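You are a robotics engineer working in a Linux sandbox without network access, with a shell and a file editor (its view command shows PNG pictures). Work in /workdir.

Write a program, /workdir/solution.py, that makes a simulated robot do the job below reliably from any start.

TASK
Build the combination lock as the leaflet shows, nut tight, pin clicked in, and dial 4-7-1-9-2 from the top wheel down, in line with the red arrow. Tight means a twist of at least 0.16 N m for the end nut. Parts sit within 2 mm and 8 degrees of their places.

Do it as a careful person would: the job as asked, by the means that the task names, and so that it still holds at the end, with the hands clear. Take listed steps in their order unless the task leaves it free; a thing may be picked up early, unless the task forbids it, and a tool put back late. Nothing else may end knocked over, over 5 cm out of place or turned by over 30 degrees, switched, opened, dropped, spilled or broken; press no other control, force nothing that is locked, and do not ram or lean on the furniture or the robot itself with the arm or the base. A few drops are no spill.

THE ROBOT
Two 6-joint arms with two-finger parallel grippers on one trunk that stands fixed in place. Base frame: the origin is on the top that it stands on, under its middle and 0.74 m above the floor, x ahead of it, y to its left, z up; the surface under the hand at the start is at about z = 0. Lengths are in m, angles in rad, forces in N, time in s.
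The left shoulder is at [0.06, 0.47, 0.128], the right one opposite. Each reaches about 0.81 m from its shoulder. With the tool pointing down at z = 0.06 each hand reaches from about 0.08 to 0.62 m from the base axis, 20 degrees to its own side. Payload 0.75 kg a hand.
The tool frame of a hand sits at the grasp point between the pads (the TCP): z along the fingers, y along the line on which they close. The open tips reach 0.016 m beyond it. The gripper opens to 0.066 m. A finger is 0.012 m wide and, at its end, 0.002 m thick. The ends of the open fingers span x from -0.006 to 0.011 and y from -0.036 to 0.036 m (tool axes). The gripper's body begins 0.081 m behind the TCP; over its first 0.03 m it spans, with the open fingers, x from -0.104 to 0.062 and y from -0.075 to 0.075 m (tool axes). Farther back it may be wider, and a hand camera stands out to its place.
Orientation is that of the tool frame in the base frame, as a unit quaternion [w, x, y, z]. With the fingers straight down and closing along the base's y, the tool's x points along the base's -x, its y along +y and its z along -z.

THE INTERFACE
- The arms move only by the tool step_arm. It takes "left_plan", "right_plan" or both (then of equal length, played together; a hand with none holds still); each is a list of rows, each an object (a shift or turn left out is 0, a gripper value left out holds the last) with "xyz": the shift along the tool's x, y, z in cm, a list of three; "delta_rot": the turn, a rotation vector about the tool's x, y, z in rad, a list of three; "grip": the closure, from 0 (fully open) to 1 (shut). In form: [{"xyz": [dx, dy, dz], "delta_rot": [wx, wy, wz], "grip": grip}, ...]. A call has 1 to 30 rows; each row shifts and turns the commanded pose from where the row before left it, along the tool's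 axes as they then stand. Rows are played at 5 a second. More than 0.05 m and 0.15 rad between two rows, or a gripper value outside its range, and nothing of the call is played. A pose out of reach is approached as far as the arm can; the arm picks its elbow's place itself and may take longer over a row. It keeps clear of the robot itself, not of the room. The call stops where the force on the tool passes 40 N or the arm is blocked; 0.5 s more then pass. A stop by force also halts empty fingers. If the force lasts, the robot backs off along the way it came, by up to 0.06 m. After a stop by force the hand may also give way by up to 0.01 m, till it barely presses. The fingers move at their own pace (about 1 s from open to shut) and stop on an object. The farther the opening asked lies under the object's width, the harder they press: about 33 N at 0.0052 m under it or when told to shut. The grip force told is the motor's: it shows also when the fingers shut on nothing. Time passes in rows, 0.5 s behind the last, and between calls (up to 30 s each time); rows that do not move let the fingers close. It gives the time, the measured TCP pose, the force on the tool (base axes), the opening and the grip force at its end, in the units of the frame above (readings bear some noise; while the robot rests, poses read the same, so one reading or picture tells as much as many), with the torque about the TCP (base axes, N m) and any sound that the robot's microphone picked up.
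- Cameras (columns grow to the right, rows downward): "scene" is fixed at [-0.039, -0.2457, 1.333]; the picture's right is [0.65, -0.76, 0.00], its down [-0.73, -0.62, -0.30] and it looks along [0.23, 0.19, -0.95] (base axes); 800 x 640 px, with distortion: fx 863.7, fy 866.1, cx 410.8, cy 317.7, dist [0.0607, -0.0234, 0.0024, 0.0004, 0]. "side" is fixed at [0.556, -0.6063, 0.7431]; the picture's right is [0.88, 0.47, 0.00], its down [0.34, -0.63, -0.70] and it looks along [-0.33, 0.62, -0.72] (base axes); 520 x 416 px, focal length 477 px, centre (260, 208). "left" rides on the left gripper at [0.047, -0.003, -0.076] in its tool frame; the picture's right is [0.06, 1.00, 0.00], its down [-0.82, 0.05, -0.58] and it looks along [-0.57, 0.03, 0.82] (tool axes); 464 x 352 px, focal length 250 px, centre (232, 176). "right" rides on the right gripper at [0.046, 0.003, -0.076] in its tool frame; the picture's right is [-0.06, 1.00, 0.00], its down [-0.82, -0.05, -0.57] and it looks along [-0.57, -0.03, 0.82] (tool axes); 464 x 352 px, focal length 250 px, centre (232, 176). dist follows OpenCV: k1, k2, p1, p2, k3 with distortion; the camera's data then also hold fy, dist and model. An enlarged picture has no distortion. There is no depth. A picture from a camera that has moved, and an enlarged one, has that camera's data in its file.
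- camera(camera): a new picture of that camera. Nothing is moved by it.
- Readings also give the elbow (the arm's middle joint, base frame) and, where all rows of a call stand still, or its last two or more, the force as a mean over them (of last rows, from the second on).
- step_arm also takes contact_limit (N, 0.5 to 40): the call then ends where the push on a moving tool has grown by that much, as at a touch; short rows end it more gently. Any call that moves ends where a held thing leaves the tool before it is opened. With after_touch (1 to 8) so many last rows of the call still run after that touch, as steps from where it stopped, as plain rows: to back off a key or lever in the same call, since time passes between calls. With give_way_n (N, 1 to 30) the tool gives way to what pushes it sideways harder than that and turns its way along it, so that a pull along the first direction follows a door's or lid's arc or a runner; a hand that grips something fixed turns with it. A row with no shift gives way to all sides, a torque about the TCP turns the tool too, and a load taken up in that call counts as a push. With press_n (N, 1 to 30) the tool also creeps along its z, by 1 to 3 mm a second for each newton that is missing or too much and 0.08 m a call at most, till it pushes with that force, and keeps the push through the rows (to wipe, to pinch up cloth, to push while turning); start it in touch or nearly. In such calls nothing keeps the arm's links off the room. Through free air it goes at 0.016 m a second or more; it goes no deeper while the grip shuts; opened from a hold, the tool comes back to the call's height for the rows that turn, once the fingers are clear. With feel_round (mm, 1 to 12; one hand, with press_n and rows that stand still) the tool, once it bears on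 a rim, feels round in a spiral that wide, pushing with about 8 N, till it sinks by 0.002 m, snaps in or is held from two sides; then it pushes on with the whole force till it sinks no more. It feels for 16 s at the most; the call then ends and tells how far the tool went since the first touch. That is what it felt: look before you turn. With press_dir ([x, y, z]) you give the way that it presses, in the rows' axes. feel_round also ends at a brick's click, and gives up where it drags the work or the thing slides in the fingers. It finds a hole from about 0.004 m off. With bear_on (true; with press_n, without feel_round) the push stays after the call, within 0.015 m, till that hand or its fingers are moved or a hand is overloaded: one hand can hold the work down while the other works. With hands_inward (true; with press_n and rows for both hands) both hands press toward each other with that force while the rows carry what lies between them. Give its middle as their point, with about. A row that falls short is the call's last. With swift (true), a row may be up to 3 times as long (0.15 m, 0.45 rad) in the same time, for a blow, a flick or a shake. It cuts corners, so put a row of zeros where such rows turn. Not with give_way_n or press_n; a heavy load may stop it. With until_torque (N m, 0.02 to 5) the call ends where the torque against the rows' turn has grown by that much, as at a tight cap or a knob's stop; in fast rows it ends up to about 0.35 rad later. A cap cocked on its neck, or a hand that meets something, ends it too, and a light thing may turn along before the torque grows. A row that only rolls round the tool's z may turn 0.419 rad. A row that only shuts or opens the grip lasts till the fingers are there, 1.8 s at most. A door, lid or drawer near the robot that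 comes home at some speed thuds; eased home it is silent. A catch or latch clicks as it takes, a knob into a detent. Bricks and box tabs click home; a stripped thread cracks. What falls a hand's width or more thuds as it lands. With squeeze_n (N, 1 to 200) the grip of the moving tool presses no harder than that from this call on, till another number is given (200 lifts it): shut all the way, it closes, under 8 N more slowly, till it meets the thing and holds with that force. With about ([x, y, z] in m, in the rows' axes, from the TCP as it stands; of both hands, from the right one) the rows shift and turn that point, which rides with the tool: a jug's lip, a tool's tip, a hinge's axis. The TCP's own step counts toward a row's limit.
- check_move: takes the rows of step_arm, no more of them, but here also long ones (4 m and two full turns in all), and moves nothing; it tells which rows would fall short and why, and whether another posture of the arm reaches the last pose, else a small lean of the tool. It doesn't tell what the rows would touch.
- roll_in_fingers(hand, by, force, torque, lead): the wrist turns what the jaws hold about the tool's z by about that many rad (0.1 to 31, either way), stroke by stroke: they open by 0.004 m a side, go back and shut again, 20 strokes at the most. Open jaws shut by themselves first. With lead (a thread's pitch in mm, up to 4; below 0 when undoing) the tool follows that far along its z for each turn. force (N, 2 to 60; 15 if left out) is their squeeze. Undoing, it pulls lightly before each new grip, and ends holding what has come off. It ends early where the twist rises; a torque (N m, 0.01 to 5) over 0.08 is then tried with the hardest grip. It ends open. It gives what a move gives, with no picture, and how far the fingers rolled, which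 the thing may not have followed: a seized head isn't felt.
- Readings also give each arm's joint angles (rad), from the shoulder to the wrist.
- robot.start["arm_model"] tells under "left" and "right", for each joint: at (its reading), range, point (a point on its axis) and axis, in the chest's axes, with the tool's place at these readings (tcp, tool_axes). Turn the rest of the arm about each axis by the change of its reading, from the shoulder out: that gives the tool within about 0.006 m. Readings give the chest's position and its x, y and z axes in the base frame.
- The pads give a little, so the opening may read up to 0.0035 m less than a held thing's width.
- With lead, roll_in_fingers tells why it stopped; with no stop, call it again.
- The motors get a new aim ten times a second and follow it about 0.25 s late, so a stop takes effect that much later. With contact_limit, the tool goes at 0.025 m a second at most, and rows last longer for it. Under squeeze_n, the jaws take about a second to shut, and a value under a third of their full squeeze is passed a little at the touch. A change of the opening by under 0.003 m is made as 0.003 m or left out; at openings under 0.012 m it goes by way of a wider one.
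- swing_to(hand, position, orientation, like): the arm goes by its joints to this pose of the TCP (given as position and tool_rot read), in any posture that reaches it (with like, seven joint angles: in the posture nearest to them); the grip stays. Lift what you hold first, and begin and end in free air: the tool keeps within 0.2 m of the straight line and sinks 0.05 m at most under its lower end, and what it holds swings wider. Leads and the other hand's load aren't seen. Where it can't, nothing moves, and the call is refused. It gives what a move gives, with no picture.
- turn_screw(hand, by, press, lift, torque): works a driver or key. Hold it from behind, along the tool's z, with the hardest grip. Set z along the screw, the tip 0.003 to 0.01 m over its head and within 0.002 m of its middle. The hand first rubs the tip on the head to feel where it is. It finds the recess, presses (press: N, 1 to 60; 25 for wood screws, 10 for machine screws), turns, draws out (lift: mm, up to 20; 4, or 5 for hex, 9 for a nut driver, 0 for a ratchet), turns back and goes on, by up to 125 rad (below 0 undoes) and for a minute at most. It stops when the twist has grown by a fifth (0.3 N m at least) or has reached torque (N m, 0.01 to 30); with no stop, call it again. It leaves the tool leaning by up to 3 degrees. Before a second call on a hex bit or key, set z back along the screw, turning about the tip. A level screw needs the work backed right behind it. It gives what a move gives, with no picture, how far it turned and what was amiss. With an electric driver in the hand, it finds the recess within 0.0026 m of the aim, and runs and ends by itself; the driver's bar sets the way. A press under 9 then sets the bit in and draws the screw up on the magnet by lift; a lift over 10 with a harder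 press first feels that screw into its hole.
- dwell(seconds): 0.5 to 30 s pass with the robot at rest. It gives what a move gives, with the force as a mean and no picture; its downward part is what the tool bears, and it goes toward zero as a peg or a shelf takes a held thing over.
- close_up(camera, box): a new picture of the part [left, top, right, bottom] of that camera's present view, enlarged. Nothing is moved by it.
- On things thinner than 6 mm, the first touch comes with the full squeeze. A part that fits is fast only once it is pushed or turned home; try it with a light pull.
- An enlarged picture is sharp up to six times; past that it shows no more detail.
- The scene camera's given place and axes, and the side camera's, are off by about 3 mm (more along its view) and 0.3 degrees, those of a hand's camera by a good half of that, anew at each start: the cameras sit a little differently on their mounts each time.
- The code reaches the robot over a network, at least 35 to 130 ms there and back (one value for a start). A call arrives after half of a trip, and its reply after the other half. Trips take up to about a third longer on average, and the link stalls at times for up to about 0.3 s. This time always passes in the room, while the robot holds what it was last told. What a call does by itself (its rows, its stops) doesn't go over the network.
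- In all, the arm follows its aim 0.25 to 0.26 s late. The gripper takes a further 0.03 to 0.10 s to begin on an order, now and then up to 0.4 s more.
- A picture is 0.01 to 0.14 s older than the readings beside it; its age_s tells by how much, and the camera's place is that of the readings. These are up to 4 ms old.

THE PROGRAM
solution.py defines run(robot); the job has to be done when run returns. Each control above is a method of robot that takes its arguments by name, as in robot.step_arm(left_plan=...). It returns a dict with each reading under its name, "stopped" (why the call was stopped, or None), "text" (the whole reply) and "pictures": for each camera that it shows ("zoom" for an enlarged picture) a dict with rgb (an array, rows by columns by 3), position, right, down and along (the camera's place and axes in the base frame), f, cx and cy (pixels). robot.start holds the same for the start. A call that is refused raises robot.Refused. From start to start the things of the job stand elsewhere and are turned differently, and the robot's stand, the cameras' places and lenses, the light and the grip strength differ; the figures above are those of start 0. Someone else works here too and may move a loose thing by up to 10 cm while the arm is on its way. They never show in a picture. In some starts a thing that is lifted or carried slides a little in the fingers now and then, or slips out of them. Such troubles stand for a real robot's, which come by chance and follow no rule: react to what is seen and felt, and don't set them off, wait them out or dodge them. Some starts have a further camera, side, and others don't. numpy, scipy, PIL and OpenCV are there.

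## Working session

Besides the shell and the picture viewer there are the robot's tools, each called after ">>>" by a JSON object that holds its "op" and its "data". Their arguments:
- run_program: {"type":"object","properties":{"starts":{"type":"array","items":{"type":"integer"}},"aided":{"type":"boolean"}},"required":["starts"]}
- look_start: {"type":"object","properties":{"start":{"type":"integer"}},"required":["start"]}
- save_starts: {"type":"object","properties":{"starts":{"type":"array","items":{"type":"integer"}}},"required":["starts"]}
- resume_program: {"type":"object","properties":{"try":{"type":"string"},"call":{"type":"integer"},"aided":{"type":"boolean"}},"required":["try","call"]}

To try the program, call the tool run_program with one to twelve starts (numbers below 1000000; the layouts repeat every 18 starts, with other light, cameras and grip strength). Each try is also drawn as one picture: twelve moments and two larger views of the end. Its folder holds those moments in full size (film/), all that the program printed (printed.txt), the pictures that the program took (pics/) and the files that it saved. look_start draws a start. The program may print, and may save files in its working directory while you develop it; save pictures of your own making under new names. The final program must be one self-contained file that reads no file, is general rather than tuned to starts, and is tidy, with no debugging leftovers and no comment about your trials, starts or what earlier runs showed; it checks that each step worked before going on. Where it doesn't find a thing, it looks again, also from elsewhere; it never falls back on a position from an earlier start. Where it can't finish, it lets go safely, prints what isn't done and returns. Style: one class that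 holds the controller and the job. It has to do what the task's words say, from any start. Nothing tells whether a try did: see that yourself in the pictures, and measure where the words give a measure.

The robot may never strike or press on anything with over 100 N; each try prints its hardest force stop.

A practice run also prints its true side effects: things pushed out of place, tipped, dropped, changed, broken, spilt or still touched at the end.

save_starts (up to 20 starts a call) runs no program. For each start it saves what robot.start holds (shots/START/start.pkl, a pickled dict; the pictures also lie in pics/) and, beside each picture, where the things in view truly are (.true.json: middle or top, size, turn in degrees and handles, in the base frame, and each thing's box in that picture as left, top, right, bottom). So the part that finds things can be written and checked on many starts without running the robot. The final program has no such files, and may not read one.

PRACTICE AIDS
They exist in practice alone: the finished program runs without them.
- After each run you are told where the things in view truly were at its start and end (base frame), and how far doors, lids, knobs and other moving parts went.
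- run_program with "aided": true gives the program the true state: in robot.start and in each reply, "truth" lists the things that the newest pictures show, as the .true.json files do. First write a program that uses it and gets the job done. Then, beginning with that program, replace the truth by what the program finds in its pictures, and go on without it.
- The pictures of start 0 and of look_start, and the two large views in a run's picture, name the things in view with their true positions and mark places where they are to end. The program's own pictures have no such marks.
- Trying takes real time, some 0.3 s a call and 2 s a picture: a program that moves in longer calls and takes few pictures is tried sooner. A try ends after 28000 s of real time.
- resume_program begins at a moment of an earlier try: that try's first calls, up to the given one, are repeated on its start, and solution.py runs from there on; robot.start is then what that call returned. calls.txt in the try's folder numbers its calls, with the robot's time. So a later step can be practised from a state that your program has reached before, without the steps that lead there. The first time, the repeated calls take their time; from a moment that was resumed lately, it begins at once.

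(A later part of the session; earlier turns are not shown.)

```bash
cd /workdir && cat src/30_survey.py | sed -n 120,216p; cat src/35_digits.py
```

```text
def find_leaflet(whole, views):
    discs = likely_spots(views, LEAFLET_DISC[2], 20, 0.3, is_red)[:3]
    starts = [upright(spot, yaw) @ pose(-LEAFLET_DISC) for _, spot in discs for yaw in np.linspace(-0.5, 0.5, 17)]
    fits = [fit_shape([whole], leaflet_shape, start, FLAT_FIT, widths=(8, 6, 4, 3, 2)) for start in starts]
    frame = best_fit(fits, 0.42)
    return None if frame is None else upright(np.r_[frame[:2, 3], 0], yaw_of(frame))


def find_stand(views):
    """The stand, found by the pin's head over it."""
    fits = [fit_flat(view, stand_shape, spot * [1, 1, 0], np.arange(24) * np.pi / 24, 0.07, 0.012)
            for view, spot in likely_spots(views, 0.07, 20, 0.15, is_red)[:4]]
    return best_fit(fits, 0.5)


def find_rings(views, wanted, clear):
    """The rings on the table, as many of each kind as wanted lists, at places that are clear."""
    found = []
    for view, spot in likely_spots(views, 8 * MM, 25, 0.2):
        foot = spot * [1, 1, 0]
        around = tint_at(view, pose(foot), circle(27, 0))
        if not clear(foot) or not 0.45 < around[1] < 1.8 or abs(np.log(around[2] / around[0])) > 0.17:
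            continue
        fits = []
        for kind, radius in (("hub", 12.8), ("wheel", 14), ("collar", 12.5), ("nut", 10)):
            yaws = np.arange(12) * np.pi / 12 if kind == "hub" else [0]
            fit = fit_flat(view, PARTS[kind].shape, foot, yaws, 0.04, 0.009)
            if has_colour(kind, *tint_at(view, fit.frame, circle(radius, 1.5 if kind == "hub" else 8))):
                fits.append(Record(support=fit.support, **vars(make_part(kind, fit.frame))))
        found += sorted(fits, key=lambda fit: fit.support)[-1:]
    parts = []
    for part in sorted(found, key=lambda part: -part.support):
        if (part.support > 0.6 and sum(other.kind == part.kind for other in parts) < wanted.count(part.kind)
                and all(np.linalg.norm(part.frame[:3, 3] - other.frame[:3, 3]) > 0.022 for other in parts)):
            parts.append(part)
    return parts


def fit_stray(view, kind, spot, reach):
    """Fits of a part in any attitude that has its waist near spot."""
    part, near, starts = PARTS[kind], crop(view, spot, reach + (PARTS[kind].height + 20) * MM), []
    ray = spot - view.frame[:3, 3]
    shrink = max(1, round(1.3 * MM * view.focal[0] / np.linalg.norm(ray)))
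    spots = [spot + share * ray for share in (-0.06, 0, 0.06) if np.linalg.norm(share * ray) < reach]

    def shape(eye):
        curves, solids = part.shape(eye)
        return np.vstack([curves, flanks(eye, part.width / 2, 1.5, part.height - 1, 12 * (kind != "pin"))]), solids
    tilts = {"pin": [90], "hub": range(10, 180, 20)}.get(kind, range(10, 91, 20))
    for heading, tilt in itertools.product(range(0, 360, 5 if kind == "pin" else 20), tilts):
        angles = [(heading, tilt, spin) for spin in range(0, 180, 45 if kind == "hub" else 180)]
        frames = [pose(middle - waist(kind, pose(axes=axes)), axes)
                  for middle in spots for axes in Rotation.from_euler("ZYZ", angles, degrees=True).as_matrix()]
        starts.append(search_shape(near, shape, frames, reach, shrink))
    fits = [fit_shape([near], shape, start, STRAY_FIT, widths=np.linspace(3 * shrink, 2, 10))
            for start, score in sorted(starts, key=lambda start: -start[1])[:15] if score > 0.05]
    for fit in fits:
        axis = fit.frame[:3, 2]
        if abs(axis[2]) > 0.97:  # it lies on a face
            fit.frame = nudge(fit.frame, np.r_[0, 0, 0, np.cross(axis, Z_AXIS) * np.sign(axis[2])])
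    return [fit for fit in fits if fit.count > 60 and fit.weakest > 16 and underside(kind, fit.frame) < 0.02]


def find_stray(views, earlier, kind, clear):
    """A fallen part's pose, sought at clear places where the table has changed since the earlier views; or None."""
    changes = []
    for view, before in zip(views, earlier):
        gain = np.median(view.tone / before.tone, (0, 1)).astype(np.float32)
        changes.append(Record(**{**vars(view), "tone": view.tone - gain * before.tone, "table": 1, "view": view}))
    spots = likely_spots(changes, 0.012, 25, 0.35, lambda *squares: sum(squares) > 1.5)
    return best_fit([fit for change, spot in spots[:30] if clear(spot)
                     for fit in fit_stray(change.view, kind, spot, 0.015)], 0.5)


def find_mounted(view, lock, count):
    """The height (mm) at which the next part sits or hangs on the spindle, or None."""
    kind, seat, fits = STACK[count], SEATS[count], []
    around = project(view, carry(lock, circle(72, 0)[:, :3]))
    seen = in_sight(view, around)
    view.table = np.median(sample(view.tone, around[None])[0][seen | ~seen.any()], 0)
    face = {"hub": circle(13.3, 1.5), "wheel": circle(14, 8), "collar": circle(13, 8), "nut": circle(11, 10),
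            "pin": circle(3, 75)}[kind]
    for height in np.arange(seat, SPINDLE_TOP + 1, 4):
        shape = PARTS[kind].shape if kind == "pin" else threaded(PARTS[kind].shape, height)
        play = 0.7 * MM if height == seat else 2 * MM
        fit = fit_shape([view], shape, lock @ upright([0, 0, height * MM]), [play, play, 2 * MM, 0.02, 0.02, 0.3],
                        widths=(5, 4, 3, 2, 2))
        shown = unhidden(face, shape(Z_AXIS)[1], carry(invert(fit.frame), view.frame[:3, 3]))
        colours = tint(view, sample(view.tone, project(view, carry(fit.frame, face[:, :3]))[None])[0])
        fit.frame = invert(lock) @ fit.frame
        fit.support *= np.sum(has_colour(kind, *colours) & shown) > 0.7 * shown.sum()
        fit.support += 0.1 * (abs(fit.frame[2, 3] / MM - seat) < SEATED)
        fits.append(fit)
    frame = best_fit(fits, 0.6)
    return None if frame is None else frame[2, 3] / MM


# ---------------------------------------------------------------- reading the wheels
# A wheel's x axis points at its 0.

CODE = (2, 9, 1, 7, 4)  # from the lowest wheel up
DIGIT_ANGLE, DIGIT_ROW = 36, 0.25
DIALLED = np.radians(180 - DIGIT_ANGLE * np.array(CODE))
# A wheel runs freely on its hub round every twelfth of a turn and binds in between,
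# so it is put on within the free stretch that its digit lies in.
FREE_RUNNING = DIALLED - wrap(DIALLED, np.pi / 6)
MOUNTED = DIALLED + np.radians([8, 4, 6, 12, -6])
STACK_PLAY = np.array([1 * MM, 1 * MM, 0.5 * MM, 0.015, 0.015, 0.008])


def stack_shape(eye):
    """The finished stack with its arrow; it has some play in its socket."""
    curves = [flanks(eye, 17, 44, 104, 24), circle(16.8, 104.7, 40), circle(17, 97.2, 40), circle(14.5, 115, 40),
              flanks(eye, 9, 117, 136, 8)] + [line(ARROW[k - 1], ARROW[k], 6) for k in range(3)]
    return np.vstack(curves), [tube(0, 16.5, 0, 104.4), tube(0, 14.2, 0, 114.7), tube(0, 8.7, 0, 137)]


def digit_band():
    """A wheel's face unrolled counterclockwise from the middle of its 0, a degree to a column."""
    band = np.zeros((34, 360), np.float32)
    for digit in range(10):
        glyph = cv2.putText(np.zeros((160, 160), np.uint8), str(digit), (20, 135), cv2.FONT_HERSHEY_SIMPLEX, 5, 255, 23)
        x, y, width, height = cv2.boundingRect(glyph)
        glyph = cv2.resize(glyph[y:y + height, x:x + width], (15, 26), interpolation=cv2.INTER_AREA) / 255
        if digit == 1:
            glyph = np.pad(cv2.resize(glyph, (9, 26)), ((0, 0), (1, 5)))
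            glyph[-4:, 1:] = 1
        band[4:30, np.arange(-7, 8) + DIGIT_ANGLE * digit] = glyph
    return band


def wheel_scores(view, frame):
    """How well the face of a wheel at frame fits each turn, in degrees, about that frame's axis."""
    eye, slack = carry(invert(frame), view.frame[:3, 3]) / MM, 12
    degrees = int(np.degrees(np.arctan2(eye[1], eye[0]))) + np.arange(-60, 61)
    heights = 4.25 - (np.arange(34 + 2 * slack) - 16.5 - slack) * DIGIT_ROW
    out = np.c_[np.cos(np.radians(degrees)), np.sin(np.radians(degrees)), np.zeros(len(degrees))]
    pixels = project(view, carry(frame, (17 * out + heights[:, None, None] * Z_AXIS) * MM))
    facing = np.sum(unit(eye[:2] - 17 * out[:, :2]) * out[:, :2], 1)
    weight = (in_sight(view, pixels) * np.clip(2 * facing - 0.4, 0, 1)).astype(np.float32)

    def detail(strip):
        return cv2.GaussianBlur(strip, (0, 0), 1.0) - cv2.GaussianBlur(strip, (0, 0), 9, sigmaY=0.5)
    seen, band = detail(sample(view.tone, pixels).mean(2)), detail(np.tile(digit_band(), 3))[3:-3, 360:840]
    scores = []
    for shift in range(2 * slack + 1):
        part, share = (layer[shift + 3:shift + 31] for layer in (seen, weight))
        power = cv2.matchTemplate(band * band, share, cv2.TM_CCORR) * np.sum(share * part * part)
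        match = cv2.matchTemplate(band, share * part, cv2.TM_CCORR) / np.sqrt(np.maximum(power, 1e-3))
        scores.append(match[0] * min(share.mean() / 0.15, 1))
    return np.max(scores, 0)[(degrees[0] - np.arange(360)) % 360]


def best_turn(scores):
    """The turn that the scores of some views speak for, or None where they leave doubt."""
    total = np.sum(scores, 0)
    best = np.argmax(total)
    rival = total[abs(wrap(np.arange(360) - best, 360)) > 18].max()
    return wrap(np.radians(best)) if total[best] - rival > 0.1 and total[best] > 0.55 * len(scores) else None


def side_up(view, frame):
    """A wheel's frame, turned over if its digits fit better so; in doubt it is taken to be the right way up."""
    over = frame @ pose([0, 0, PARTS["wheel"].height * MM], DOWN)
    return over if wheel_scores(view, over).max() > wheel_scores(view, frame).max() + 0.08 * frame[2, 2] else frame


def turned_to_digits(view, frame, known):
    """A wheel's frame, turned as its digits show; a turn that is known already counts for something."""
    degrees = wrap(np.arange(360), 360)
    scores = wheel_scores(view, frame) + 0.06 * known * (abs(degrees) < 15)
    return frame @ upright([0, 0, 0], np.radians(degrees[scores.argmax()]) * (scores.max() > 0.6))
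```

```bash
cd /workdir && cat runs/04[5-8]*/log.txt runs/053*/log.txt 2>/dev/null | grep SIDE | awk '{d=$7-$5; printf "%.2f\n", d}' | sort -n | uniq -c | awk '{printf "%s:%s ", $2, $1}'; echo; F='s/ +/ /g; s/ sag \[[^]]*\]//; s/ sup .*//'; awk '$1+0>691.2 && $1+0<1300' runs/053_start226/log.txt | grep -vE "steer|settle|tiles|scene$|park|empty_hands|grip ->" | sed -E "$F" | cut -c1-150 | uniq -f2 | head -70
```

```text
-0.26:1 -0.25:1 -0.24:3 -0.23:4 -0.22:8 -0.21:5 -0.20:6 -0.19:15 -0.18:13 -0.17:15 -0.16:9 -0.15:18 -0.14:12 -0.13:15 -0.12:15 -0.11:15 -0.10:12 -0.09:8 -0.08:4 -0.07:5 -0.06:2 -0.05:3 -0.04:1 -0.03:1 -0.02:1 -0.01:1 0.00:2 0.01:2 0.02:1 0.03:1 0.04:1 0.05:1 0.06:1 0.07:1 0.08:3 0.09:2 0.10:3 0.11:4 0.12:4 0.13:2 0.14:1 
 691.3 c745 pick -> True 
 691.3 c745 lay_down right
 691.3 c745 free_spot -> [199.0 36.4 37.6] 
 691.3 c746 check_move: right hand would fall short: row 19, 20 (row 19: the arm would meet the robot's body; short by 0.011 m and 0.052 rad; another 
 691.3 c747 check_move: right hand would fall short: row 19, 20 (row 19: the arm would meet the robot's body; short by 0.012 m and 0.052 rad; another 
 691.3 c748 check_move: right hand would fall short: row 19, 20 (row 19: the arm would meet the robot's body; short by 0.012 m and 0.035 rad; another 
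 691.3 c749 check_move: right hand would fall short: row 19, 20 (row 19: the arm would meet the robot's body; short by 0.01 m and 0.052 rad; another p
 691.3 c751 check_move: right hand would fall short: row 19, 20 (row 19: the arm would meet the robot's body; short by 0.012 m and 0.035 rad; another 
 691.3 c751 travel -> False z 49.6 miss [ 36.9 120.2 23.6 45.9 -116.5 -44.6] F [-0.6 0. -4.4] gap 32.6
 694.0 c753 travel -> True z 43.3 miss [-0.5 -0.2 1.9 -0. 0.3 -0. ] F [ 3.9 9.8 -0.6] gap 32.6
 694.0 c753 lower right [170.0 -71.5 15.1]
 697.9 c757 lower -> 0.0012 
 697.9 c757 let_go right 0.0350
 700.2 c759 lay_down -> True 
 700.2 c759 best_grasp -> None 
 700.2 c759 survey
 708.4 c762 travel -> True z 244.1 miss [ 3.9 -3.8 1.4 -1. 1. -0.4] F [ 4.2 -2.6 4.4] gap 45.5
 708.4 c779 survey -> None lock [314.6 23.6 0.0] leaflet [488.4 32.7 0.0] pin[361.1 -217.6 6.0] wheel[161.1 -82.7 0.0] collar[310.2 257.8 0.0] nut[275
 708.4 c780 ODD
 708.4 c780 fetch wheel
 708.4 c780 best_grasp -> cost 0.35 left [161.1 -82.7 0.0] lean 0.17
 708.4 c780 hover left wheel True
 720.3 c783 travel -> True z 51.0 miss [ 9.7 7.6 1.7 -0.5 1.8 1.5] F [ 0.4 -2.2 2.8] gap 53.8
 720.3 c783 hover -> cost 0.35 
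 720.3 c785 SIDE up 0.69 over 0.81 tilt 0
 720.3 c785 sight_part -> True
 720.3 c785 best_grasp -> None 
 720.3 c785 best_grasp -> cost 11.35 right [162.0 -81.3 9.3] lean 0.78
 730.1 c788 travel -> True z 239.4 miss [ 7.6 4.1 6.1 1.6 1.2 -1. ] F [4.4 1.6 3.8] gap 53.8
 730.1 c788 pick right wheel False
 730.1 c788 hover right wheel False
 738.6 c791 travel -> True z 44.8 miss [-0.9 -4. 5.2 0.7 2.1 -0.5] F [ -3.9 -15.4 0.2] gap 53.5
 738.6 c791 hover -> cost 11.35 
 738.6 c792 SIDE up 0.72 over 0.77 tilt 0
 738.6 c792 sight_stray -> True d137 waist [162.75 -83.06 5.15] axis [0. 0. 1.] tilt 0
 738.6 c792 sight_part -> True
 738.6 c792 hover right wheel False
 742.6 c794 travel -> True z 53.4 miss [ 0.6 1.5 -0.4 0.2 0.2 -0.2] F [ 1.2 8.4 -2.1] gap 53.5
 742.6 c794 hover -> cost 0.01 
 742.6 c795 SIDE up 0.81 over 0.92 tilt 0
 742.6 c795 sight_stray -> True d139 waist [162.54 -83.72 5.03] axis [ 0. 0. -1.] tilt 180
 742.6 c795 sight_part -> True
 742.6 c795 hover right wheel False
 746.6 c797 travel -> True z 47.8 miss [ 0.2 0.5 2.2 0.2 -0. -0.1] F [ -2.5 -13.3 1. ] gap 53.5
 746.6 c797 hover -> cost 11.31 
 746.6 c798 SIDE up 0.70 over 0.76 tilt 0
 746.6 c798 sight_stray -> True d141 waist [162.65 -82.96 4.79] axis [0. 0. 1.] tilt 0
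 746.6 c798 sight_part -> True
 748.5 c799 lower right [164.9 -70.4 14.3] 0.0090 0.0110
 750.6 c801 lower -> -0.0001 
 753.0 c803 pick -> True 
 753.0 c803 lay_down right
 753.0 c803 free_spot -> [120.0 -60.0 1.6] 
 753.0 c803 travel -> False z 47.9 miss [-42.5 22.8 -3.8 1.2 -0. 1.6] F [-0.2 -0.5 -5.9] gap 32.6
 754.7 c805 travel -> True z 45.2 miss [-0.5 -1.3 -2. -0.1 0.1 -0. ] F [ 2.9 12.2 -2.5] gap 32.6
 754.7 c805 lower right [164.7 -70.9 13.2]
 758.0 c808 lower -> 0.0013 
 758.0 c808 let_go right 0.0350
 760.4 c810 lay_down -> True 
 760.4 c810 best_grasp -> None 
 760.4 c810 survey
 768.8 c813 travel -> True z 244.2 miss [ 0.2 -2.9 1.3 -1.3 1. 0.4] F [ 5.4 -1.3 4.9] gap 45.5
 768.8 c830 survey -> None lock [314.6 23.6 0.0] leaflet [488.4 32.7 0.0] pin[361.1 -217.6 6.0] wheel[160.7 -82.1 0.0] collar[310.2 257.8 0.0] nut[275
 768.8 c831 ODD number wheel [0.167, -0.085, 0.004] tilt 180 z [0.0, 0.009];
 768.8 c831 fetch wheel
 768.8 c831 best_grasp -> cost 0.35 left [160.7 -82.1 0.0] lean 0.17
 768.8 c831 hover left wheel True
 780.8 c834 travel -> True z 49.0 miss [ 9.7 3.4 3.7 -0.8 1.6 1.6] F [ 0.3 -0.7 3.3] gap 53.8
 780.8 c834 hover -> cost 0.35 
 780.8 c836 SIDE up 0.70 over 0.81 tilt 0
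```

```bash
cd /workdir && F='s/ +/ /g; s/ sag \[[^]]*\]//; s/ sup .*//'; for a in "227 480 526" "231 1077 1100" "232 914 975"; do set -- $a; echo "=== $1"; awk -v a=$2 -v b=$3 '$1+0>a && $1+0<b' runs/053_start$1/log.txt | grep -vE "steer|settle|tiles|scene$|park|empty_hands|grip ->" | sed -E "$F" | cut -c1-170 | uniq -f2 | head -34; done
```

```text
=== 227
 480.9 c464 pass_rim right -1.0472 115.0000 7
 480.9 c466 sight_held -> True
 480.9 c466 sight_lock -> [317.6 22.9 -0.0]
 480.9 c466 lower right [317.3 23.0 135.4]
 482.2 c467 lower -> -0.0004 
 483.8 c469 lower right [317.3 23.0 124.9] 0.0050
 487.1 c472 lower -> 0.0003 
 487.1 c472 pass_rim -> True 
 487.1 c472 enter -> -1.0472 
 487.1 c472 pass_rim right -1.0472 86.0000 7
 487.1 c474 sight_held -> True
 487.1 c474 sight_lock -> [317.2 23.1 -0.1]
 487.1 c474 lower right [317.1 23.2 106.4]
 489.8 c476 lower -> -0.0001 
 489.8 c476 lower right [317.1 23.2 95.9] 0.0050
 492.1 c478 lower -> -0.0004 
 492.1 c478 pass_rim -> True 
 492.1 c478 lower right [317.0 22.7 94.1] 0.0080
 492.1 c478 lower -> 0.0015 
 492.1 c478 let_go right 0.0000
 494.5 c480 thread_on -> True 
 494.5 c480 sight_mounted right
 494.5 c481 sight_lock -> [317.4 23.1 -0.2]
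 494.5 c481 sight_mounted -> 76.6643
 494.5 c481 runs_free right
 494.5 c481 read_wheels right [3] 1
 496.8 c483 travel -> True z 163.3 miss [-0.2 -1.2 -3.3 -0.5 0. 0.4] F [ 6.5 10.7 1.4] gap 45.5
 496.8 c484 sight_lock -> [317.4 23.1 0.1]
 496.8 c484 read_wheels -> [-0.21] NEED [-12.]
 496.8 c484 runs_free -> True 
 496.8 c484 mount -> True 
 496.8 c484 STATE saved 7 484
 496.8 c484 add_part -> None DONE 7 wheel real 540
 496.8 c484 add_part
=== 231
1077.7 c1039 travel -> True z 243.5 miss [ 1.3 0.8 2. -2. 0.5 0.2] F [ 3.6 -0.9 1.9] gap 34.0
1077.7 c1056 survey -> None lock [226.4 19.4 0.0] leaflet [395.5 -60.3 0.0] pin[297.8 1.5 14.5]
1077.7 c1057 ODD locking pin [0.29, -0.036, 0.009] tilt 90 z [-0.003, 0.021];
1077.7 c1057 fetch pin
1077.7 c1057 best_grasp -> None 
1077.7 c1057 survey
1077.7 c1074 survey -> None lock [226.4 19.4 0.0] leaflet [395.5 -60.3 0.0] pin[297.8 1.5 14.5]
1077.7 c1075 ODD locking pin [0.29, -0.036, 0.009] tilt 90 z [-0.003, 0.021];
1077.7 c1075 fetch pin
1077.7 c1075 best_grasp -> None 
1077.7 c1075 survey
1077.7 c1092 survey -> None lock [226.4 19.4 0.0] leaflet [395.5 -60.3 0.0] pin[298.7 1.7 12.5]
1077.7 c1093 ODD locking pin [0.29, -0.036, 0.009] tilt 90 z [-0.003, 0.021];
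1077.7 c1093 fetch pin
1077.7 c1093 best_grasp -> None 
1077.7 c1093 survey
1077.7 c1110 survey -> None lock [226.4 19.4 0.0] leaflet [395.5 -60.3 0.0] pin[298.5 1.6 12.9]
1077.7 c1111 ODD locking pin [0.29, -0.036, 0.009] tilt 90 z [-0.003, 0.021];
1077.7 c1111 fetch pin
1077.7 c1111 best_grasp -> None 
1077.7 c1111 survey
1077.7 c1128 survey -> None lock [226.4 19.4 0.0] leaflet [395.5 -60.3 0.0] pin[298.5 1.7 12.9]
1077.7 c1129 ODD locking pin [0.29, -0.036, 0.009] tilt 90 z [-0.003, 0.021];
1077.7 c1129 fetch pin
1077.7 c1129 best_grasp -> None 
1077.7 c1129 survey
1077.7 c1146 survey -> None lock [226.4 19.4 0.0] leaflet [395.5 -60.3 0.0] pin[298.4 1.7 12.9]
1077.7 c1147 ODD locking pin [0.29, -0.036, 0.009] tilt 90 z [-0.003, 0.021];
1077.7 c1147 fetch pin
1077.7 c1147 best_grasp -> None 
1077.7 c1147 survey
1077.7 c1164 survey -> None lock [226.4 19.4 0.0] leaflet [395.5 -60.3 0.0] pin[296.4 1.3 18.2]
1077.7 c1165 ODD locking pin [0.29, -0.036, 0.009] tilt 90 z [-0.003, 0.021];
1077.7 c1165 fetch pin
=== 232
 914.5 c933 travel -> True z 242.2 miss [ 5.7 -0.2 3.3 -1.7 0.7 0.6] F [ 3.7 -3.5 3.4] gap 34.1
 914.5 c950 survey -> None lock [322.1 -70.6 0.0] leaflet [477.9 -73.3 0.0] pin[474.3 -41.7 10.9]
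 914.5 c951 ODD locking pin [0.457, -0.086, 0.009] tilt 90 z [-0.001, 0.019];
 914.5 c951 fetch pin
 914.5 c951 best_grasp -> None 
 914.5 c951 best_grasp -> cost 1.37 right [474.3 -41.7 10.9] lean 0.27
 914.5 c951 pick right pin False
 914.5 c951 hover right pin False
 930.9 c953 travel -> True z 46.5 miss [ 11.4 -14.7 6.6 1. 0. -1.2] F [-7.6 -7.2 1.3] gap 38.0
 930.9 c953 hover -> cost 1.37 
 930.9 c954 sight_stray -> True d162 waist [450.29 -97.11 7.43] axis [-0.4 -0.91 -0.01] tilt 90
 930.9 c954 sight_part -> True
 933.5 c956 lower right [449.8 -98.3 19.0] 0.0090 0.0110
 936.0 c958 lower -> 0.0004 
 938.6 c960 pick -> True 
 938.6 c960 lay_down right
 938.6 c960 free_spot -> [238.6 -107.4 9.0] 
 945.6 c962 travel -> True z 50.9 miss [-1.7 -3.9 -2. -0.1 1.2 0. ] F [1. 0.9 3.8] gap 16.6
 945.6 c962 lower right [179.2 -122.8 20.1]
 948.7 c965 lower -> -0.0004 
 948.7 c965 let_go right 0.0350
 951.1 c967 lay_down -> True 
 951.1 c967 best_grasp -> None 
 951.1 c967 survey
 956.3 c969 travel -> True z 241.0 miss [ 4.5 -5.2 4.5 -2.4 1.4 -1. ] F [ 1.2 0. -3.9] gap 29.5
 956.3 c996 survey -> None lock [322.1 -70.6 0.0] leaflet [477.9 -73.3 0.0] pin[504.5 -270.6 6.0]
 956.3 c997 ODD locking pin [0.201, -0.128, 0.009] tilt 90 z [-0.003, 0.021];
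 956.3 c997 fetch pin
 956.3 c997 best_grasp -> cost 1.86 right [504.5 -270.6 6.0] lean 0.17
 956.3 c997 pick right pin True
 956.3 c997 hover right pin True
 974.1 c999 travel -> True z 111.9 miss [ 3.9 -12.2 1.5 0.5 0.5 -0.6] F [-8.3 -5. -0.3] gap 41.5
 974.1 c999 hover -> cost 1.86 
 974.1 c1000 sight_part -> False
```

```bash
cd /workdir && F='s/ +/ /g; s/ sag \[[^]]*\]//; s/ sup .*//'; for a in "227 496.7 513" "232 974 1030"; do set -- $a; echo "=== $1"; awk -v a=$2 -v b=$3 '$1+0>a && $1+0<b' runs/053_start$1/log.txt | grep -vE "steer|settle|scene$|park|empty_hands|grip ->|ODD" | sed -E "$F" | cut -c1-200 | uniq -f2 | head -26; done; ls runs/053_start232/pics | tail -150 | head -60 | tr '\n' ' '; grep -n "def righting" -A28 src/*.py | cut -d- -f3- ; grep -n "STRAY_LEANS =" src/*.py
```

```text
=== 227
 496.8 c483 travel -> True z 163.3 miss [-0.2 -1.2 -3.3 -0.5 0. 0.4] F [ 6.5 10.7 1.4] gap 45.5
 496.8 c484 sight_lock -> [317.4 23.1 0.1]
 496.8 c484 read_wheels -> [-0.21] NEED [-12.]
 496.8 c484 runs_free -> True 
 496.8 c484 mount -> True 
 496.8 c484 STATE saved 7 484
 496.8 c484 add_part -> None DONE 7 wheel real 540
 496.8 c484 add_part
 496.8 c484 fetch hub
 496.8 c484 best_grasp -> cost 0.56 right [254.2 39.1 0.0] lean 0.17
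 496.8 c484 pick right hub True
 496.8 c484 hover right hub True
 501.0 c486 travel -> True z 53.3 miss [-0.7 -0.6 0.8 -0.2 0.3 0.1] F [1.3 1.1 3.9] gap 35.6
 501.0 c486 hover -> cost 0.56 
 501.0 c488 sight_stray -> True d104 waist [252.69 37.06 8.68] axis [ 0. -0. -1.] tilt 180
 501.0 c488 sight_part -> True
 501.0 c488 hover right hub True
 501.0 c488 pick -> False 
 501.0 c488 survey
 512.8 c491 travel -> True z 246.9 miss [ 1.1 0.8 -1.4 -1.5 0.7 -0.8] F [ 5. -0.2 3.4] gap 35.6
 512.8 c508 tiles -> (namespace(rgb=array([[[ 40, 40, 39],
 512.8 c508 survey -> None lock [317.5 22.9 0.0] leaflet [494.3 23.4 0.0] pin[315.7 -141.7 6.0] collar[372.3 354.2 0.0] wheel[303.2 -62.1 0.0] nut[309.8 217.6 0.0] hub[254.2 39.1 0.0]
 512.8 c509 fetch hub
 512.8 c509 best_grasp -> cost 0.56 right [254.2 39.1 0.0] lean 0.17
 512.8 c509 pick right hub True
 512.8 c509 hover right hub True
=== 232
 974.1 c999 travel -> True z 111.9 miss [ 3.9 -12.2 1.5 0.5 0.5 -0.6] F [-8.3 -5. -0.3] gap 41.5
 974.1 c999 hover -> cost 1.86 
 974.1 c1000 sight_part -> False
 974.1 c1000 pick -> False 
 974.1 c1000 survey
 978.7 c1002 travel -> True z 245.9 miss [ 2.1 0. -0.4 -1. 0.9 0.1] F [ 5.1 -1.6 3.5] gap 41.5
 978.7 c1019 tiles -> (namespace(rgb=array([[[145, 137, 116],
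 978.7 c1029 tiles -> (namespace(rgb=array([[[169, 164, 139],
 978.7 c1029 survey -> None lock [322.1 -70.6 0.0] leaflet [477.9 -73.3 0.0] pin[504.8 -256.5 6.0]
 978.7 c1030 fetch pin
 978.7 c1030 best_grasp -> cost 2.19 right [504.8 -256.5 6.0] lean 0.35
 978.7 c1030 pick right pin True
 978.7 c1030 hover right pin True
 996.7 c1032 travel -> True z 111.1 miss [ 1.8 -10.6 2.9 0.5 0. -0.6] F [-7.3 -5.7 -1.5] gap 41.5
 996.7 c1032 hover -> cost 2.19 
 996.7 c1033 sight_part -> False
 996.7 c1033 pick -> False 
 996.7 c1033 survey
1001.2 c1035 travel -> True z 245.7 miss [ 3.1 0.4 -0.2 -0.6 1. 0. ] F [ 5. -1.1 2.8] gap 41.5
1001.2 c1052 tiles -> (namespace(rgb=array([[[146, 138, 118],
1001.2 c1062 tiles -> (namespace(rgb=array([[[176, 170, 147],
1001.2 c1062 survey -> None lock [322.1 -70.6 0.0] leaflet [477.9 -73.3 0.0] pin[504.5 -270.6 6.0]
1001.2 c1063 fetch pin
1001.2 c1063 best_grasp -> cost 1.85 right [504.5 -270.6 6.0] lean 0.17
1001.2 c1063 pick right pin True
1001.2 c1063 hover right pin True
733_zoom.json 733_zoom.png 736_zoom.json 736_zoom.png 742_zoom.json 742_zoom.png 749_zoom.json 749_zoom.png 752_zoom.json 752_zoom.png 755_scene.json 755_scene.png 756_zoom.json 756_zoom.png 757_zoom.json 757_zoom.png 758_zoom.json 758_zoom.png 759_zoom.json 759_zoom.png 760_zoom.json 760_zoom.png 761_zoom.json 761_zoom.png 762_zoom.json 762_zoom.png 763_zoom.json 763_zoom.png 764_zoom.json 764_zoom.png 765_zoom.json 765_zoom.png 766_zoom.json 766_zoom.png 767_zoom.json 767_zoom.png 768_zoom.json 768_zoom.png 769_zoom.json 769_zoom.png 770_zoom.json 770_zoom.png 771_zoom.json 771_zoom.png 772_scene.json 772_scene.png 776_zoom.json 776_zoom.png 782_zoom.json 782_zoom.png 786_zoom.json 786_zoom.png 787_zoom.json 787_zoom.png 796_zoom.json 796_zoom.png 802_zoom.json 802_zoom.png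 810_zoom.json 810_zoom.png src/20_things.py:164:def righting(hold, lying):
    """The lean that brings a part held so most nearly upright, or else level, and the tilt that it leaves.

    The hand leans farther than it can at the table only for a part that would otherwise topple back."""
    needed = np.arctan2(hold[0, 2], -hold[2, 2])
    needed -= lying * np.sign(needed) * np.pi / 2
    lean = np.clip(needed, np.clip(needed + 0.8, UTMOST_LEAN, STRAY_LEANS[0]), STRAY_LEANS[-1])
    return lean, needed - lean


def laid(held, spot, yaw):
    """A held part's pose at spot, as near the table as the hand can bring it."""
    tool = tool_pose(spot, yaw, righting(held.frame, held.kind == "pin")[0])
    frame = tool @ held.frame
    middle = carry(frame, [0, 0, PARTS[held.kind].height / 2 * MM])
    room = min(underside(held.kind, frame), carry(tool, HAND_CORNERS)[:, 2].min() - 6 * MM)
    return nudge(frame, np.r_[spot[:2] - middle[:2], -room, 0, 0, 0])


# ---------------------------------------------------------------- the arm
# Its errors: six joint offsets, three sags, a shift of its base, and a nudge of its camera.

ERROR_SPREAD = np.array([0.04] * 6 + [0.02] * 3 + [0.009, 0.009, 0.004] + [0.002] * 3 + [0.004] * 3)


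def make_chain(model, chest):
    used = [k for k, (low, high) in enumerate(model["range"]) if high > low]
    points = np.array(model["point"])[used] + chest
    tool = pose(np.array(model["tcp"]) + chest, Rotation.from_matrix(np.array(model["tool_axes"]).T).as_matrix())
```

```bash
cd /workdir && cat dev_common.py t9.py x6.py x9.py e31.py | cut -c1-220
```

```text
# ================================================================ development only
import pickle, time, sys, os, traceback
np.set_printoptions(precision=2, suppress=True, linewidth=220)
LOG = open("log.txt", "w")
U6 = np.array([1e3] * 3 + [57.3] * 3)
DEPTH = [0]
NOW = Record(t=0, calls=0, truth=[], t0=time.time(), n=0, reply=None)
def log(*a):
    print("%6.1f c%03d" % (NOW.t, NOW.calls), " " * DEPTH[0], *a, file=LOG, flush=True)
class Spy:
    def __init__(s, robot):
        s.robot = robot; s.start = robot.start; s.Refused = robot.Refused
        NOW.truth = robot.start.get("truth", [])
    def __getattr__(s, name):
        f = getattr(s.robot, name)
        def call(**kw):
            r = f(**kw); NOW.calls += 1; NOW.t = r.get("time", NOW.t)
            if r.get("truth"): NOW.truth = r["truth"]
            if name not in ("close_up", "camera", "check_move"):
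                NOW.reply = r
                odd = {k: v for k, v in r.items() if v is not None and not any(k.startswith(p) for p in ("left_", "right_", "chest", "time", "text", "pictures", "truth", "stops so far")) and "joints allow" not in k}
                if odd: log("   !!", name, odd)
            if name == "check_move" and "every row" not in r["text"]: log("   check_move:", r["text"][:200])
            return r
        return call
def draw(view, items, scale=1.5):
    im = (255 * (view.rgb[..., ::-1] / 255.) ** 0.65).astype(np.uint8); im = cv2.resize(im, None, fx=scale, fy=scale, interpolation=cv2.INTER_CUBIC)
    m = cv2.resize(view.free, im.shape[1::-1], interpolation=0); im[(m == 0) & (cv2.dilate(m, np.ones((3, 3))) > 0)] = (255, 128, 0)
    for k, (shape, frame) in enumerate(items):
        for p in outline(view, shape, frame)[1]:
            cv2.circle(im, tuple(np.round(np.clip(((p + .5) * scale - .5) * 16, -1e6, 1e6)).astype(int).tolist()), 16, [(0, 0, 255), (0, 255, 0), (255, 0, 255)][k % 3], -1, cv2.LINE_AA, 4)
    return im
_fit = fit_shape
FITS = []; KEEP = False; NOW.kind = None
def fit_shape(views, shape, start, *a, **k):
    f = _fit(views, shape, start, *a, **k)
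    FITS.append((views[0], shape, f)); del FITS[:-8]
    return f
def snap(tag):
    if not FITS: return
    v, s, f = FITS[-1]; NOW.n += 1
    cv2.imwrite("d%03d_c%03d_%s.jpg" % (NOW.n, NOW.calls, tag), draw(v, [(s, f.frame)]))
    if KEEP: pickle.dump((v.rgb, v.frame, v.focal, v.centre, np.packbits(v.free), f.frame, getattr(v, "tool", None), getattr(s, "tag", None), NOW.kind), open("d%03d_%s.pkl" % (NOW.n, tag), "wb"))
    return "sup " + " ".join("%.2f/%d" % (x[2].support, x[2].count) for x in FITS if x[0] is v) + " d%03d" % NOW.n
def short(x):
    if isinstance(x, np.ndarray) and x.shape == (4, 4): return "[%.1f %.1f %.1f]" % tuple(x[:3, 3] * 1e3)
    if isinstance(x, Record): return getattr(x, "name", None) or getattr(x, "kind", None) or ("cost %.2f" % x.cost if hasattr(x, "cost") else "rec")
    if isinstance(x, (float, np.floating)): return "%.4f" % x
    return str(x)[:60]
def trace(name, after=None, quiet=False):
    f = getattr(LockBuilder, name, None)
    if f is None: return
    def g(self, *a, **k):
        if not quiet: log(name, *[short(x) for x in a], *["%s=%s" % (n, short(x)) for n, x in k.items()])
        DEPTH[0] += 1; NOW.kind = self.count
        try: r = f(self, *a, **k)
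        finally: DEPTH[0] -= 1
        extra = after(self, r, *a, **k) if after else ""
        if quiet or r is not None or extra: log(name, "->", short(r), extra)
        return r
    setattr(LockBuilder, name, g)
def _steer(self, r, arm, goal, *a, **k):
    t = self.tool(arm); m = self.miss(arm, goal)
    return "z %.1f miss %s sag %s F %s gap %.1f" % (t[2, 3] * 1e3, (m * U6).round(1), (arm.sag * 1e3).round().astype(int), arm.force, arm.gap)
trace("steer", _steer, True); trace("travel", _steer, True)
trace("grip", lambda s, r, arm, o: "gap %.1f z %.1f" % (arm.gap, s.tool(arm)[2, 3] * 1e3), True)
def _res(s, arm): return "res %s" % (s.explain(arm, arm.sightings[-1])[0] * U6).round(2) if arm.sightings else ""
trace("sight_lock", lambda s, r, arm, v, *a, **k: "%s %s %s" % (snap("lock"), _res(s, arm), "" if r is None else "local %s" % (offset(r, arm.lock) * U6).round(2)), True)
trace("sight_part", lambda s, r, arm, p: "%s %s %s yaw %.1f" % (snap("part"), _res(s, arm), short(p.frame), np.degrees(yaw_of(p.frame))), True)
trace("sight_fingers", lambda s, r, arm: "%s %s" % (snap("fingers"), arm.errors[12:] * 1e3), True)
trace("sight_held", lambda s, r, arm, *a: "%s held %s gap %.1f" % (snap("held"), (offset(arm.held.frame @ pose(axes=DOWN), np.eye(4))[:3] * 1e3).round(2), arm.gap) + " axis %s yaw %.1f" % (np.degrees(arm.held.frame[:2, 2
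trace("best_grasp", lambda s, r, *a: "" if r is None else "%s %s lean %.2f" % (r.arm.name, short(r.part.frame), np.arccos(-r.tool[2, 2])), True); trace("free_spot", None, True)
for _n in ("pick", "thread_on", "learn_lock", "lower", "settle", "let_go", "pass_rim", "fetch", "lay_down", "park"): trace(_n)
KINDS = {"wheel hub": "hub", "number wheel": "wheel", "thrust collar": "collar", "end nut": "nut", "locking pin": "pin"}
def truth_survey(job):
    things = {(t["name"], tuple(t["centre"])): t for t in job.robot.start["truth"] if "combination" in t["name"]}
    for cam in ("scene", "side"):
        try: r = job.robot.camera(camera=cam)
        except Exception: continue
        for t in r["truth"]: things[t["name"], tuple(t["centre"])] = t
    job.loose = []; pickle.dump(list(things.values()), open("truth%03d.pkl" % NOW.calls, "wb"))
    for t in things.values():
        c, yaw = np.array(t["centre"]), np.radians(t["yaw"] + 90)
        if t["name"] == "combination lock body" and job.lock is None: job.lock = upright([c[0] + 0.0017, c[1], 0], yaw)
    for t in things.values():
        c, yaw = np.array(t["centre"]), np.radians(t["yaw"] + 90)
        if t["name"] == "pin stand": job.stand = upright([c[0], c[1], 0], yaw)
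        elif "leaflet" in t["name"]: job.leaflet = upright([c[0], c[1], 0], yaw) @ pose([-0.0965, 0, 0])
        elif t["name"] in KINDS and np.linalg.norm(c[:2] - job.lock[:2, 3]) > 0.01:
            job.loose.append(Record(kind=KINDS[t["name"]], frame=upright([c[0], c[1], t["foot_top_z"][0]], yaw), surveyed=True))
def near_lock(job):
    for t in NOW.truth:
        if np.linalg.norm(np.array(t["centre"][:2]) - job.lock[:2, 3]) < 0.04:
            log("   TRUE", t["name"], t["centre"], t["yaw"], t["tilt"], t["foot_top_z"])

def save_state(job):
    state = {k: v for k, v in job.__dict__.items() if k != "robot"}
    pickle.dump(state, open("state_%02d_c%d.pkl" % (job.count, NOW.calls), "wb")); log("STATE saved", job.count, NOW.calls)
def load_state(robot, path):
    job = LockBuilder.__new__(LockBuilder); job.__dict__.update(pickle.load(open(path, "rb"))); job.robot = Spy(robot)
    NOW.calls = int(path.split("_c")[-1][:-4])
    return job
def save_tiles(job):
    for name in ("scene", "side"):
        if name in job.robot.start["pictures"]:
            h, w = np.asarray(job.robot.start["pictures"][name]["rgb"]).shape[:2]
            tiles = [job.robot.camera(camera=name)["pictures"][name]]
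            for i in range(4 if name == "scene" else 0):
                for j in range(4):
                    tiles.append(job.robot.close_up(camera=name, box=[round(i * w * 2 / 9), round(j * h * 2 / 9), round(i * w * 2 / 9 + w / 3), round(j * h * 2 / 9 + h / 3)])["pictures"]["zoom"])
            pickle.dump((tiles, [(a.chain, a.joints) for a in job.arms]), open("tiles_%s.pkl" % name, "wb"))
def show(job, arm, tag, z=.105, extent=.04):
    v = job.look(arm, carry(arm.lock, [0, 0, z]), extent); NOW.n += 1
    cv2.imwrite("d%03d_c%03d_%s.jpg" % (NOW.n, NOW.calls, tag), draw(v, [(lock_shape(job.count), arm.lock)])); tops()
    pickle.dump((v.rgb, v.frame, v.focal, v.centre, np.packbits(v.free), arm.lock, v.tool, None, job.count), open("d%03d_%s.pkl" % (NOW.n, tag), "wb"))
    pickle.dump(NOW.truth, open("d%03d_%s.truth" % (NOW.n, tag), "wb"))
    return v
def tops():
    log("   TRUE", *["%s %s %s %s;" % (t["name"][-4:], t["centre"], t["yaw"], t["tilt"]) for t in NOW.truth if t["name"] in ("end nut", "combination lock body", "locking pin")])
LEADS = []
_play = LockBuilder.play
def play(self, arm, frames, *a, **k):
    ok = _play(self, arm, frames, *a, **k)
    if ok:
        q = inverse(arm.chain, arm.aim @ invert(invert(forward(arm.chain, arm.joints)[0]) @ arm.read), arm.joints)
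        if q is not None: LEADS.append(np.r_[arm.joints, q - arm.joints, forward(arm.chain, arm.joints)[1].T @ np.r_[arm.force, NOW.reply[arm.name + "_wrist_torque"]]])
        if len(LEADS) % 10 == 0: np.save("leads.npy", LEADS)
    return ok
LockBuilder.play = play
def _true(job):
    return " ".join("%s@%.0f/%s" % (t["name"].split()[-1], t["foot_top_z"][0] * 1e3, t["yaw"]) for t in sorted(NOW.truth, key=lambda t: t["centre"][2])
                    if t["name"] in KINDS and np.linalg.norm(np.array(t["centre"][:2]) - job.lock[:2, 3]) < 0.03)
def _stock(job, r):
    for k, t in enumerate(NOW.tiles[-1:]): cv2.imwrite("survey_c%03d.jpg" % NOW.calls, t.rgb[..., ::-1])
    return "lock %s leaflet %s %s" % (short(job.lock), short(job.leaflet), " ".join("%s%s" % (p.kind, short(p.frame)) for p in job.loose))
NOW.tiles = []
def _tiles(job, r, camera, n):
    NOW.tiles = [r[0]]
    if NOW.calls > 60: pickle.dump([(v.rgb, v.frame, v.focal, v.centre, v.dist) for v in [r[0]] + r[1]], open("tiles_c%03d_%s.pkl" % (NOW.calls, camera), "wb"))
    return camera
trace("tiles", _tiles, True)
trace("roll", lambda s, r, arm, a, *x, **k: "%.2f twist %.3f torque %.3f F %s gap %.1f %s" % (a, s.twist(arm), arm.torque, arm.force, arm.gap, short(s.tool(arm))), True)
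trace("sight_mounted", lambda s, r, arm: "%s TRUE %s" % (snap("seat"), _true(s)))
trace("read_wheels", lambda s, r, *a: "NEED %s %s" % (None if r is None else np.degrees(r).round(), snap("dial")))
trace("survey", _stock); trace("roll_room", None, True)
trace("add_part", lambda s, r: (save_state(s), "DONE %d %s real %.0f" % (s.count, STACK[s.count], time.time() - NOW.t0))[1])
for _n in ("mount", "enter", "retake", "run_nut", "ease_round", "runs_free", "tighten", "screw_on", "push_in", "turn_wheel", "empty_hands", "surround", "dial", "press_home", "hover"): trace(_n)
# development only: resumes with a fallen part on the table and rights it
import glob, json
def load_png(png):
    d = json.load(open(png[:-4] + ".json")); d["rgb"] = cv2.imread(png)[..., ::-1].copy(); return make_view(d)
def first_tiles(run):
    fs = sorted(glob.glob("/workdir/runs/%s/pics/*.png" % run), key=lambda f: int(os.path.basename(f).split("_")[0]))
    i = [i for i, f in enumerate(fs) if f.endswith("_scene.png") and not os.path.basename(f).startswith("000") and all("zoom" in g for g in fs[i + 1:i + 17])][0]
    return [load_png(f) for f in fs[i + 1:i + 17]]
def odd(job):
    things = job.robot.camera(camera="scene").get("truth", [])
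    s = " ".join("%s %s tilt %s;" % (t["name"], t["centre"], t["tilt"]) for t in things if t["name"] in KINDS
                 and np.linalg.norm(np.array(t["centre"][:2]) - job.lock[:2, 3]) > 0.014 and (t["tilt"] > 5 or t["foot_top_z"][0] > 0.007))
    log("ODD", s); print(NOW.calls, "ODD", s)
    return [np.array(t["centre"]) for t in things if KINDS.get(t["name"]) == STACK[job.count] and t["tilt"] > 5]
def _stray(job, r, arm, part, reach):
    v = FITS[-1][0]; NOW.n += 1
    cv2.imwrite("d%03d_c%03d_stray.jpg" % (NOW.n, NOW.calls), draw(v, [(PARTS[part.kind].shape, part.frame)]))
    return "d%03d waist %s axis %s tilt %.0f sup %s" % (NOW.n, waist(part.kind, part.frame) * 1e3, part.frame[:3, 2], np.degrees(np.arccos(part.frame[2, 2])), np.array([f[2].support for f in FITS]))
trace("sight_stray", _stray, True)
def resume(robot, run, state, step=1):
    job = load_state(robot, glob.glob("/workdir/runs/%s/state_%02d_*.pkl" % (run, state))[0]); job.count += step
    if not hasattr(job, "first_views"): job.first_views = {(0.45, "scene"): first_tiles(run)}
    job.robot.start = {"pictures": {c: 1 for c in ("scene", "side") if glob.glob("/workdir/runs/%s/pics/*_%s.png" % (run, c))}}
    reply = job.robot.dwell(seconds=0.5)
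    for arm in job.arms: job.note(arm, reply)
    for p in job.loose: p.stray = getattr(p, "stray", False)
    return job
def which(robot):
    def when(c):
        n = int(glob.glob("/workdir/runs/%s/state_%02d_*.pkl" % c[:2])[0].split("_c")[-1][:-4])
        return [float(l.split()[1]) for l in open("/workdir/runs/%s/calls.txt" % c[0]) if l.split()[0] == str(n)][0]
    return min(CASES, key=lambda c: abs(when(c) - robot.start["time"]))
def run(robot):
    job = resume(robot, *which(robot))
    try:
        for _ in range(6):
            job.survey(); bad = odd(job)
            strays = [p for p in job.loose if p.stray or any(np.linalg.norm(p.frame[:2, 3] - b[:2]) < 0.02 for b in bad)]
            if not strays: break
            if STACK[job.count] == "pin":
                job.add_part(); print("pin done"); job.count += 1; break
            plans = [p for p in (job.plan_grasp(a, strays[0], False) for a in job.arms) if p is not None]
            log("STRAY", waist(strays[0].kind, strays[0].frame), strays[0].frame[:3, 2], [(p.arm.name, p.cost) for p in plans])
            plan = min(plans, key=lambda p: p.cost)
            job.make_room(plan.arm)
            print("pass", job.pick(plan.arm, plan.part, False) and job.lay_down(plan.arm))
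            job.empty_hands()
        job.withdraw()
    except Exception: log(traceback.format_exc()); print(traceback.format_exc()[-600:])
def run(robot):
    start = pickle.load(open("/workdir/shots/%s/start.pkl" % TRY.split("start")[1], "rb"))
    job = LockBuilder(Record(start=start)); job.robot = Spy(robot); job.robot.start = start
    views = first_tiles(TRY); job.first_views = {(0.45, "scene"): views}
    for v in views: v.table = table_colour(make_view(start["pictures"]["scene"]))
    job.lock = job.arms[0].lock = job.arms[1].lock = find_lock(views); job.count = COUNT
    reply = job.robot.dwell(seconds=0.5)
    for arm in job.arms: job.note(arm, reply); arm.aim = arm.read
    for arm in job.arms:
        r = job.robot.swing_to(hand=arm.name, position=reply[arm.name + "_position"], orientation=reply[arm.name + "_tool_rot"])
    try: job.work()
    except Exception: log(traceback.format_exc()); print(traceback.format_exc()[-600:])
from e15 import *
import time,sys
def trial(job,part):
    job.loose.append(part); out=''
    for a in job.arms: a.tried=[]
    plans=[p for p in (job.plan_grasp(a,part,False) for a in job.arms) if p is not None]
    job.loose.pop()
    if not plans: return 'NOPLAN%s'%part.frame[:2,3].round(2)
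    p=min(plans,key=lambda p:p.cost); arm=p.arm
    arm.held=Record(kind=part.kind,stray=part.stray,frame=invert(p.tool)@part.frame,origin=part.frame)
    t=time.time(); s=job.free_spot(arm); r=righting(arm.held.frame,part.kind=='pin'); arm.held=None
    return '%s%s/%.1f/%.0fs'%(arm.name[0],'NOSPOT' if s is None else 'ok',abs(r[1]) if s is None else np.arccos(s[2,2]),time.time()-t)
def one(n):
    rng=np.random.default_rng(n); out=[]
    for k in range(8):
        job=make(n); job.count=2*int(rng.integers(0,5)); kind,tilt=[('hub',np.pi),('hub',np.pi),('wheel',np.pi/2),('pin',np.pi/2)][k%4]
        if kind=='pin': job.count=12
        for kd in STACK[:job.count+1]:
            c=[i for i,p in enumerate(job.loose) if p.kind==kd]
            if c: del job.loose[c[0]]
        while True:
            p=job.lock[:3,3]+np.r_[rng.normal(0,.12,2)+[-.06,0],0]
            if job.is_clear(p,.04) and np.hypot(*p[:2])>.07 and all(np.linalg.norm(p-q.frame[:3,3])>.04 for q in job.loose): break
        if n==16 and k==0: p=np.array([.047,.055,0])
        R=turn([0,0,rng.uniform(-np.pi,np.pi)])@turn([0,tilt,0]); f=pose(p-waist(kind,pose(axes=R)),R); f=lift(f,-underside(kind,f))
        out.append(trial(job,make_part(kind,f,False,True)))
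    return '%d '%n+' '.join(out)
if __name__=='__main__':
    with mp.Pool(2) as p: print('\n'.join(p.map(one,range(18))))
```

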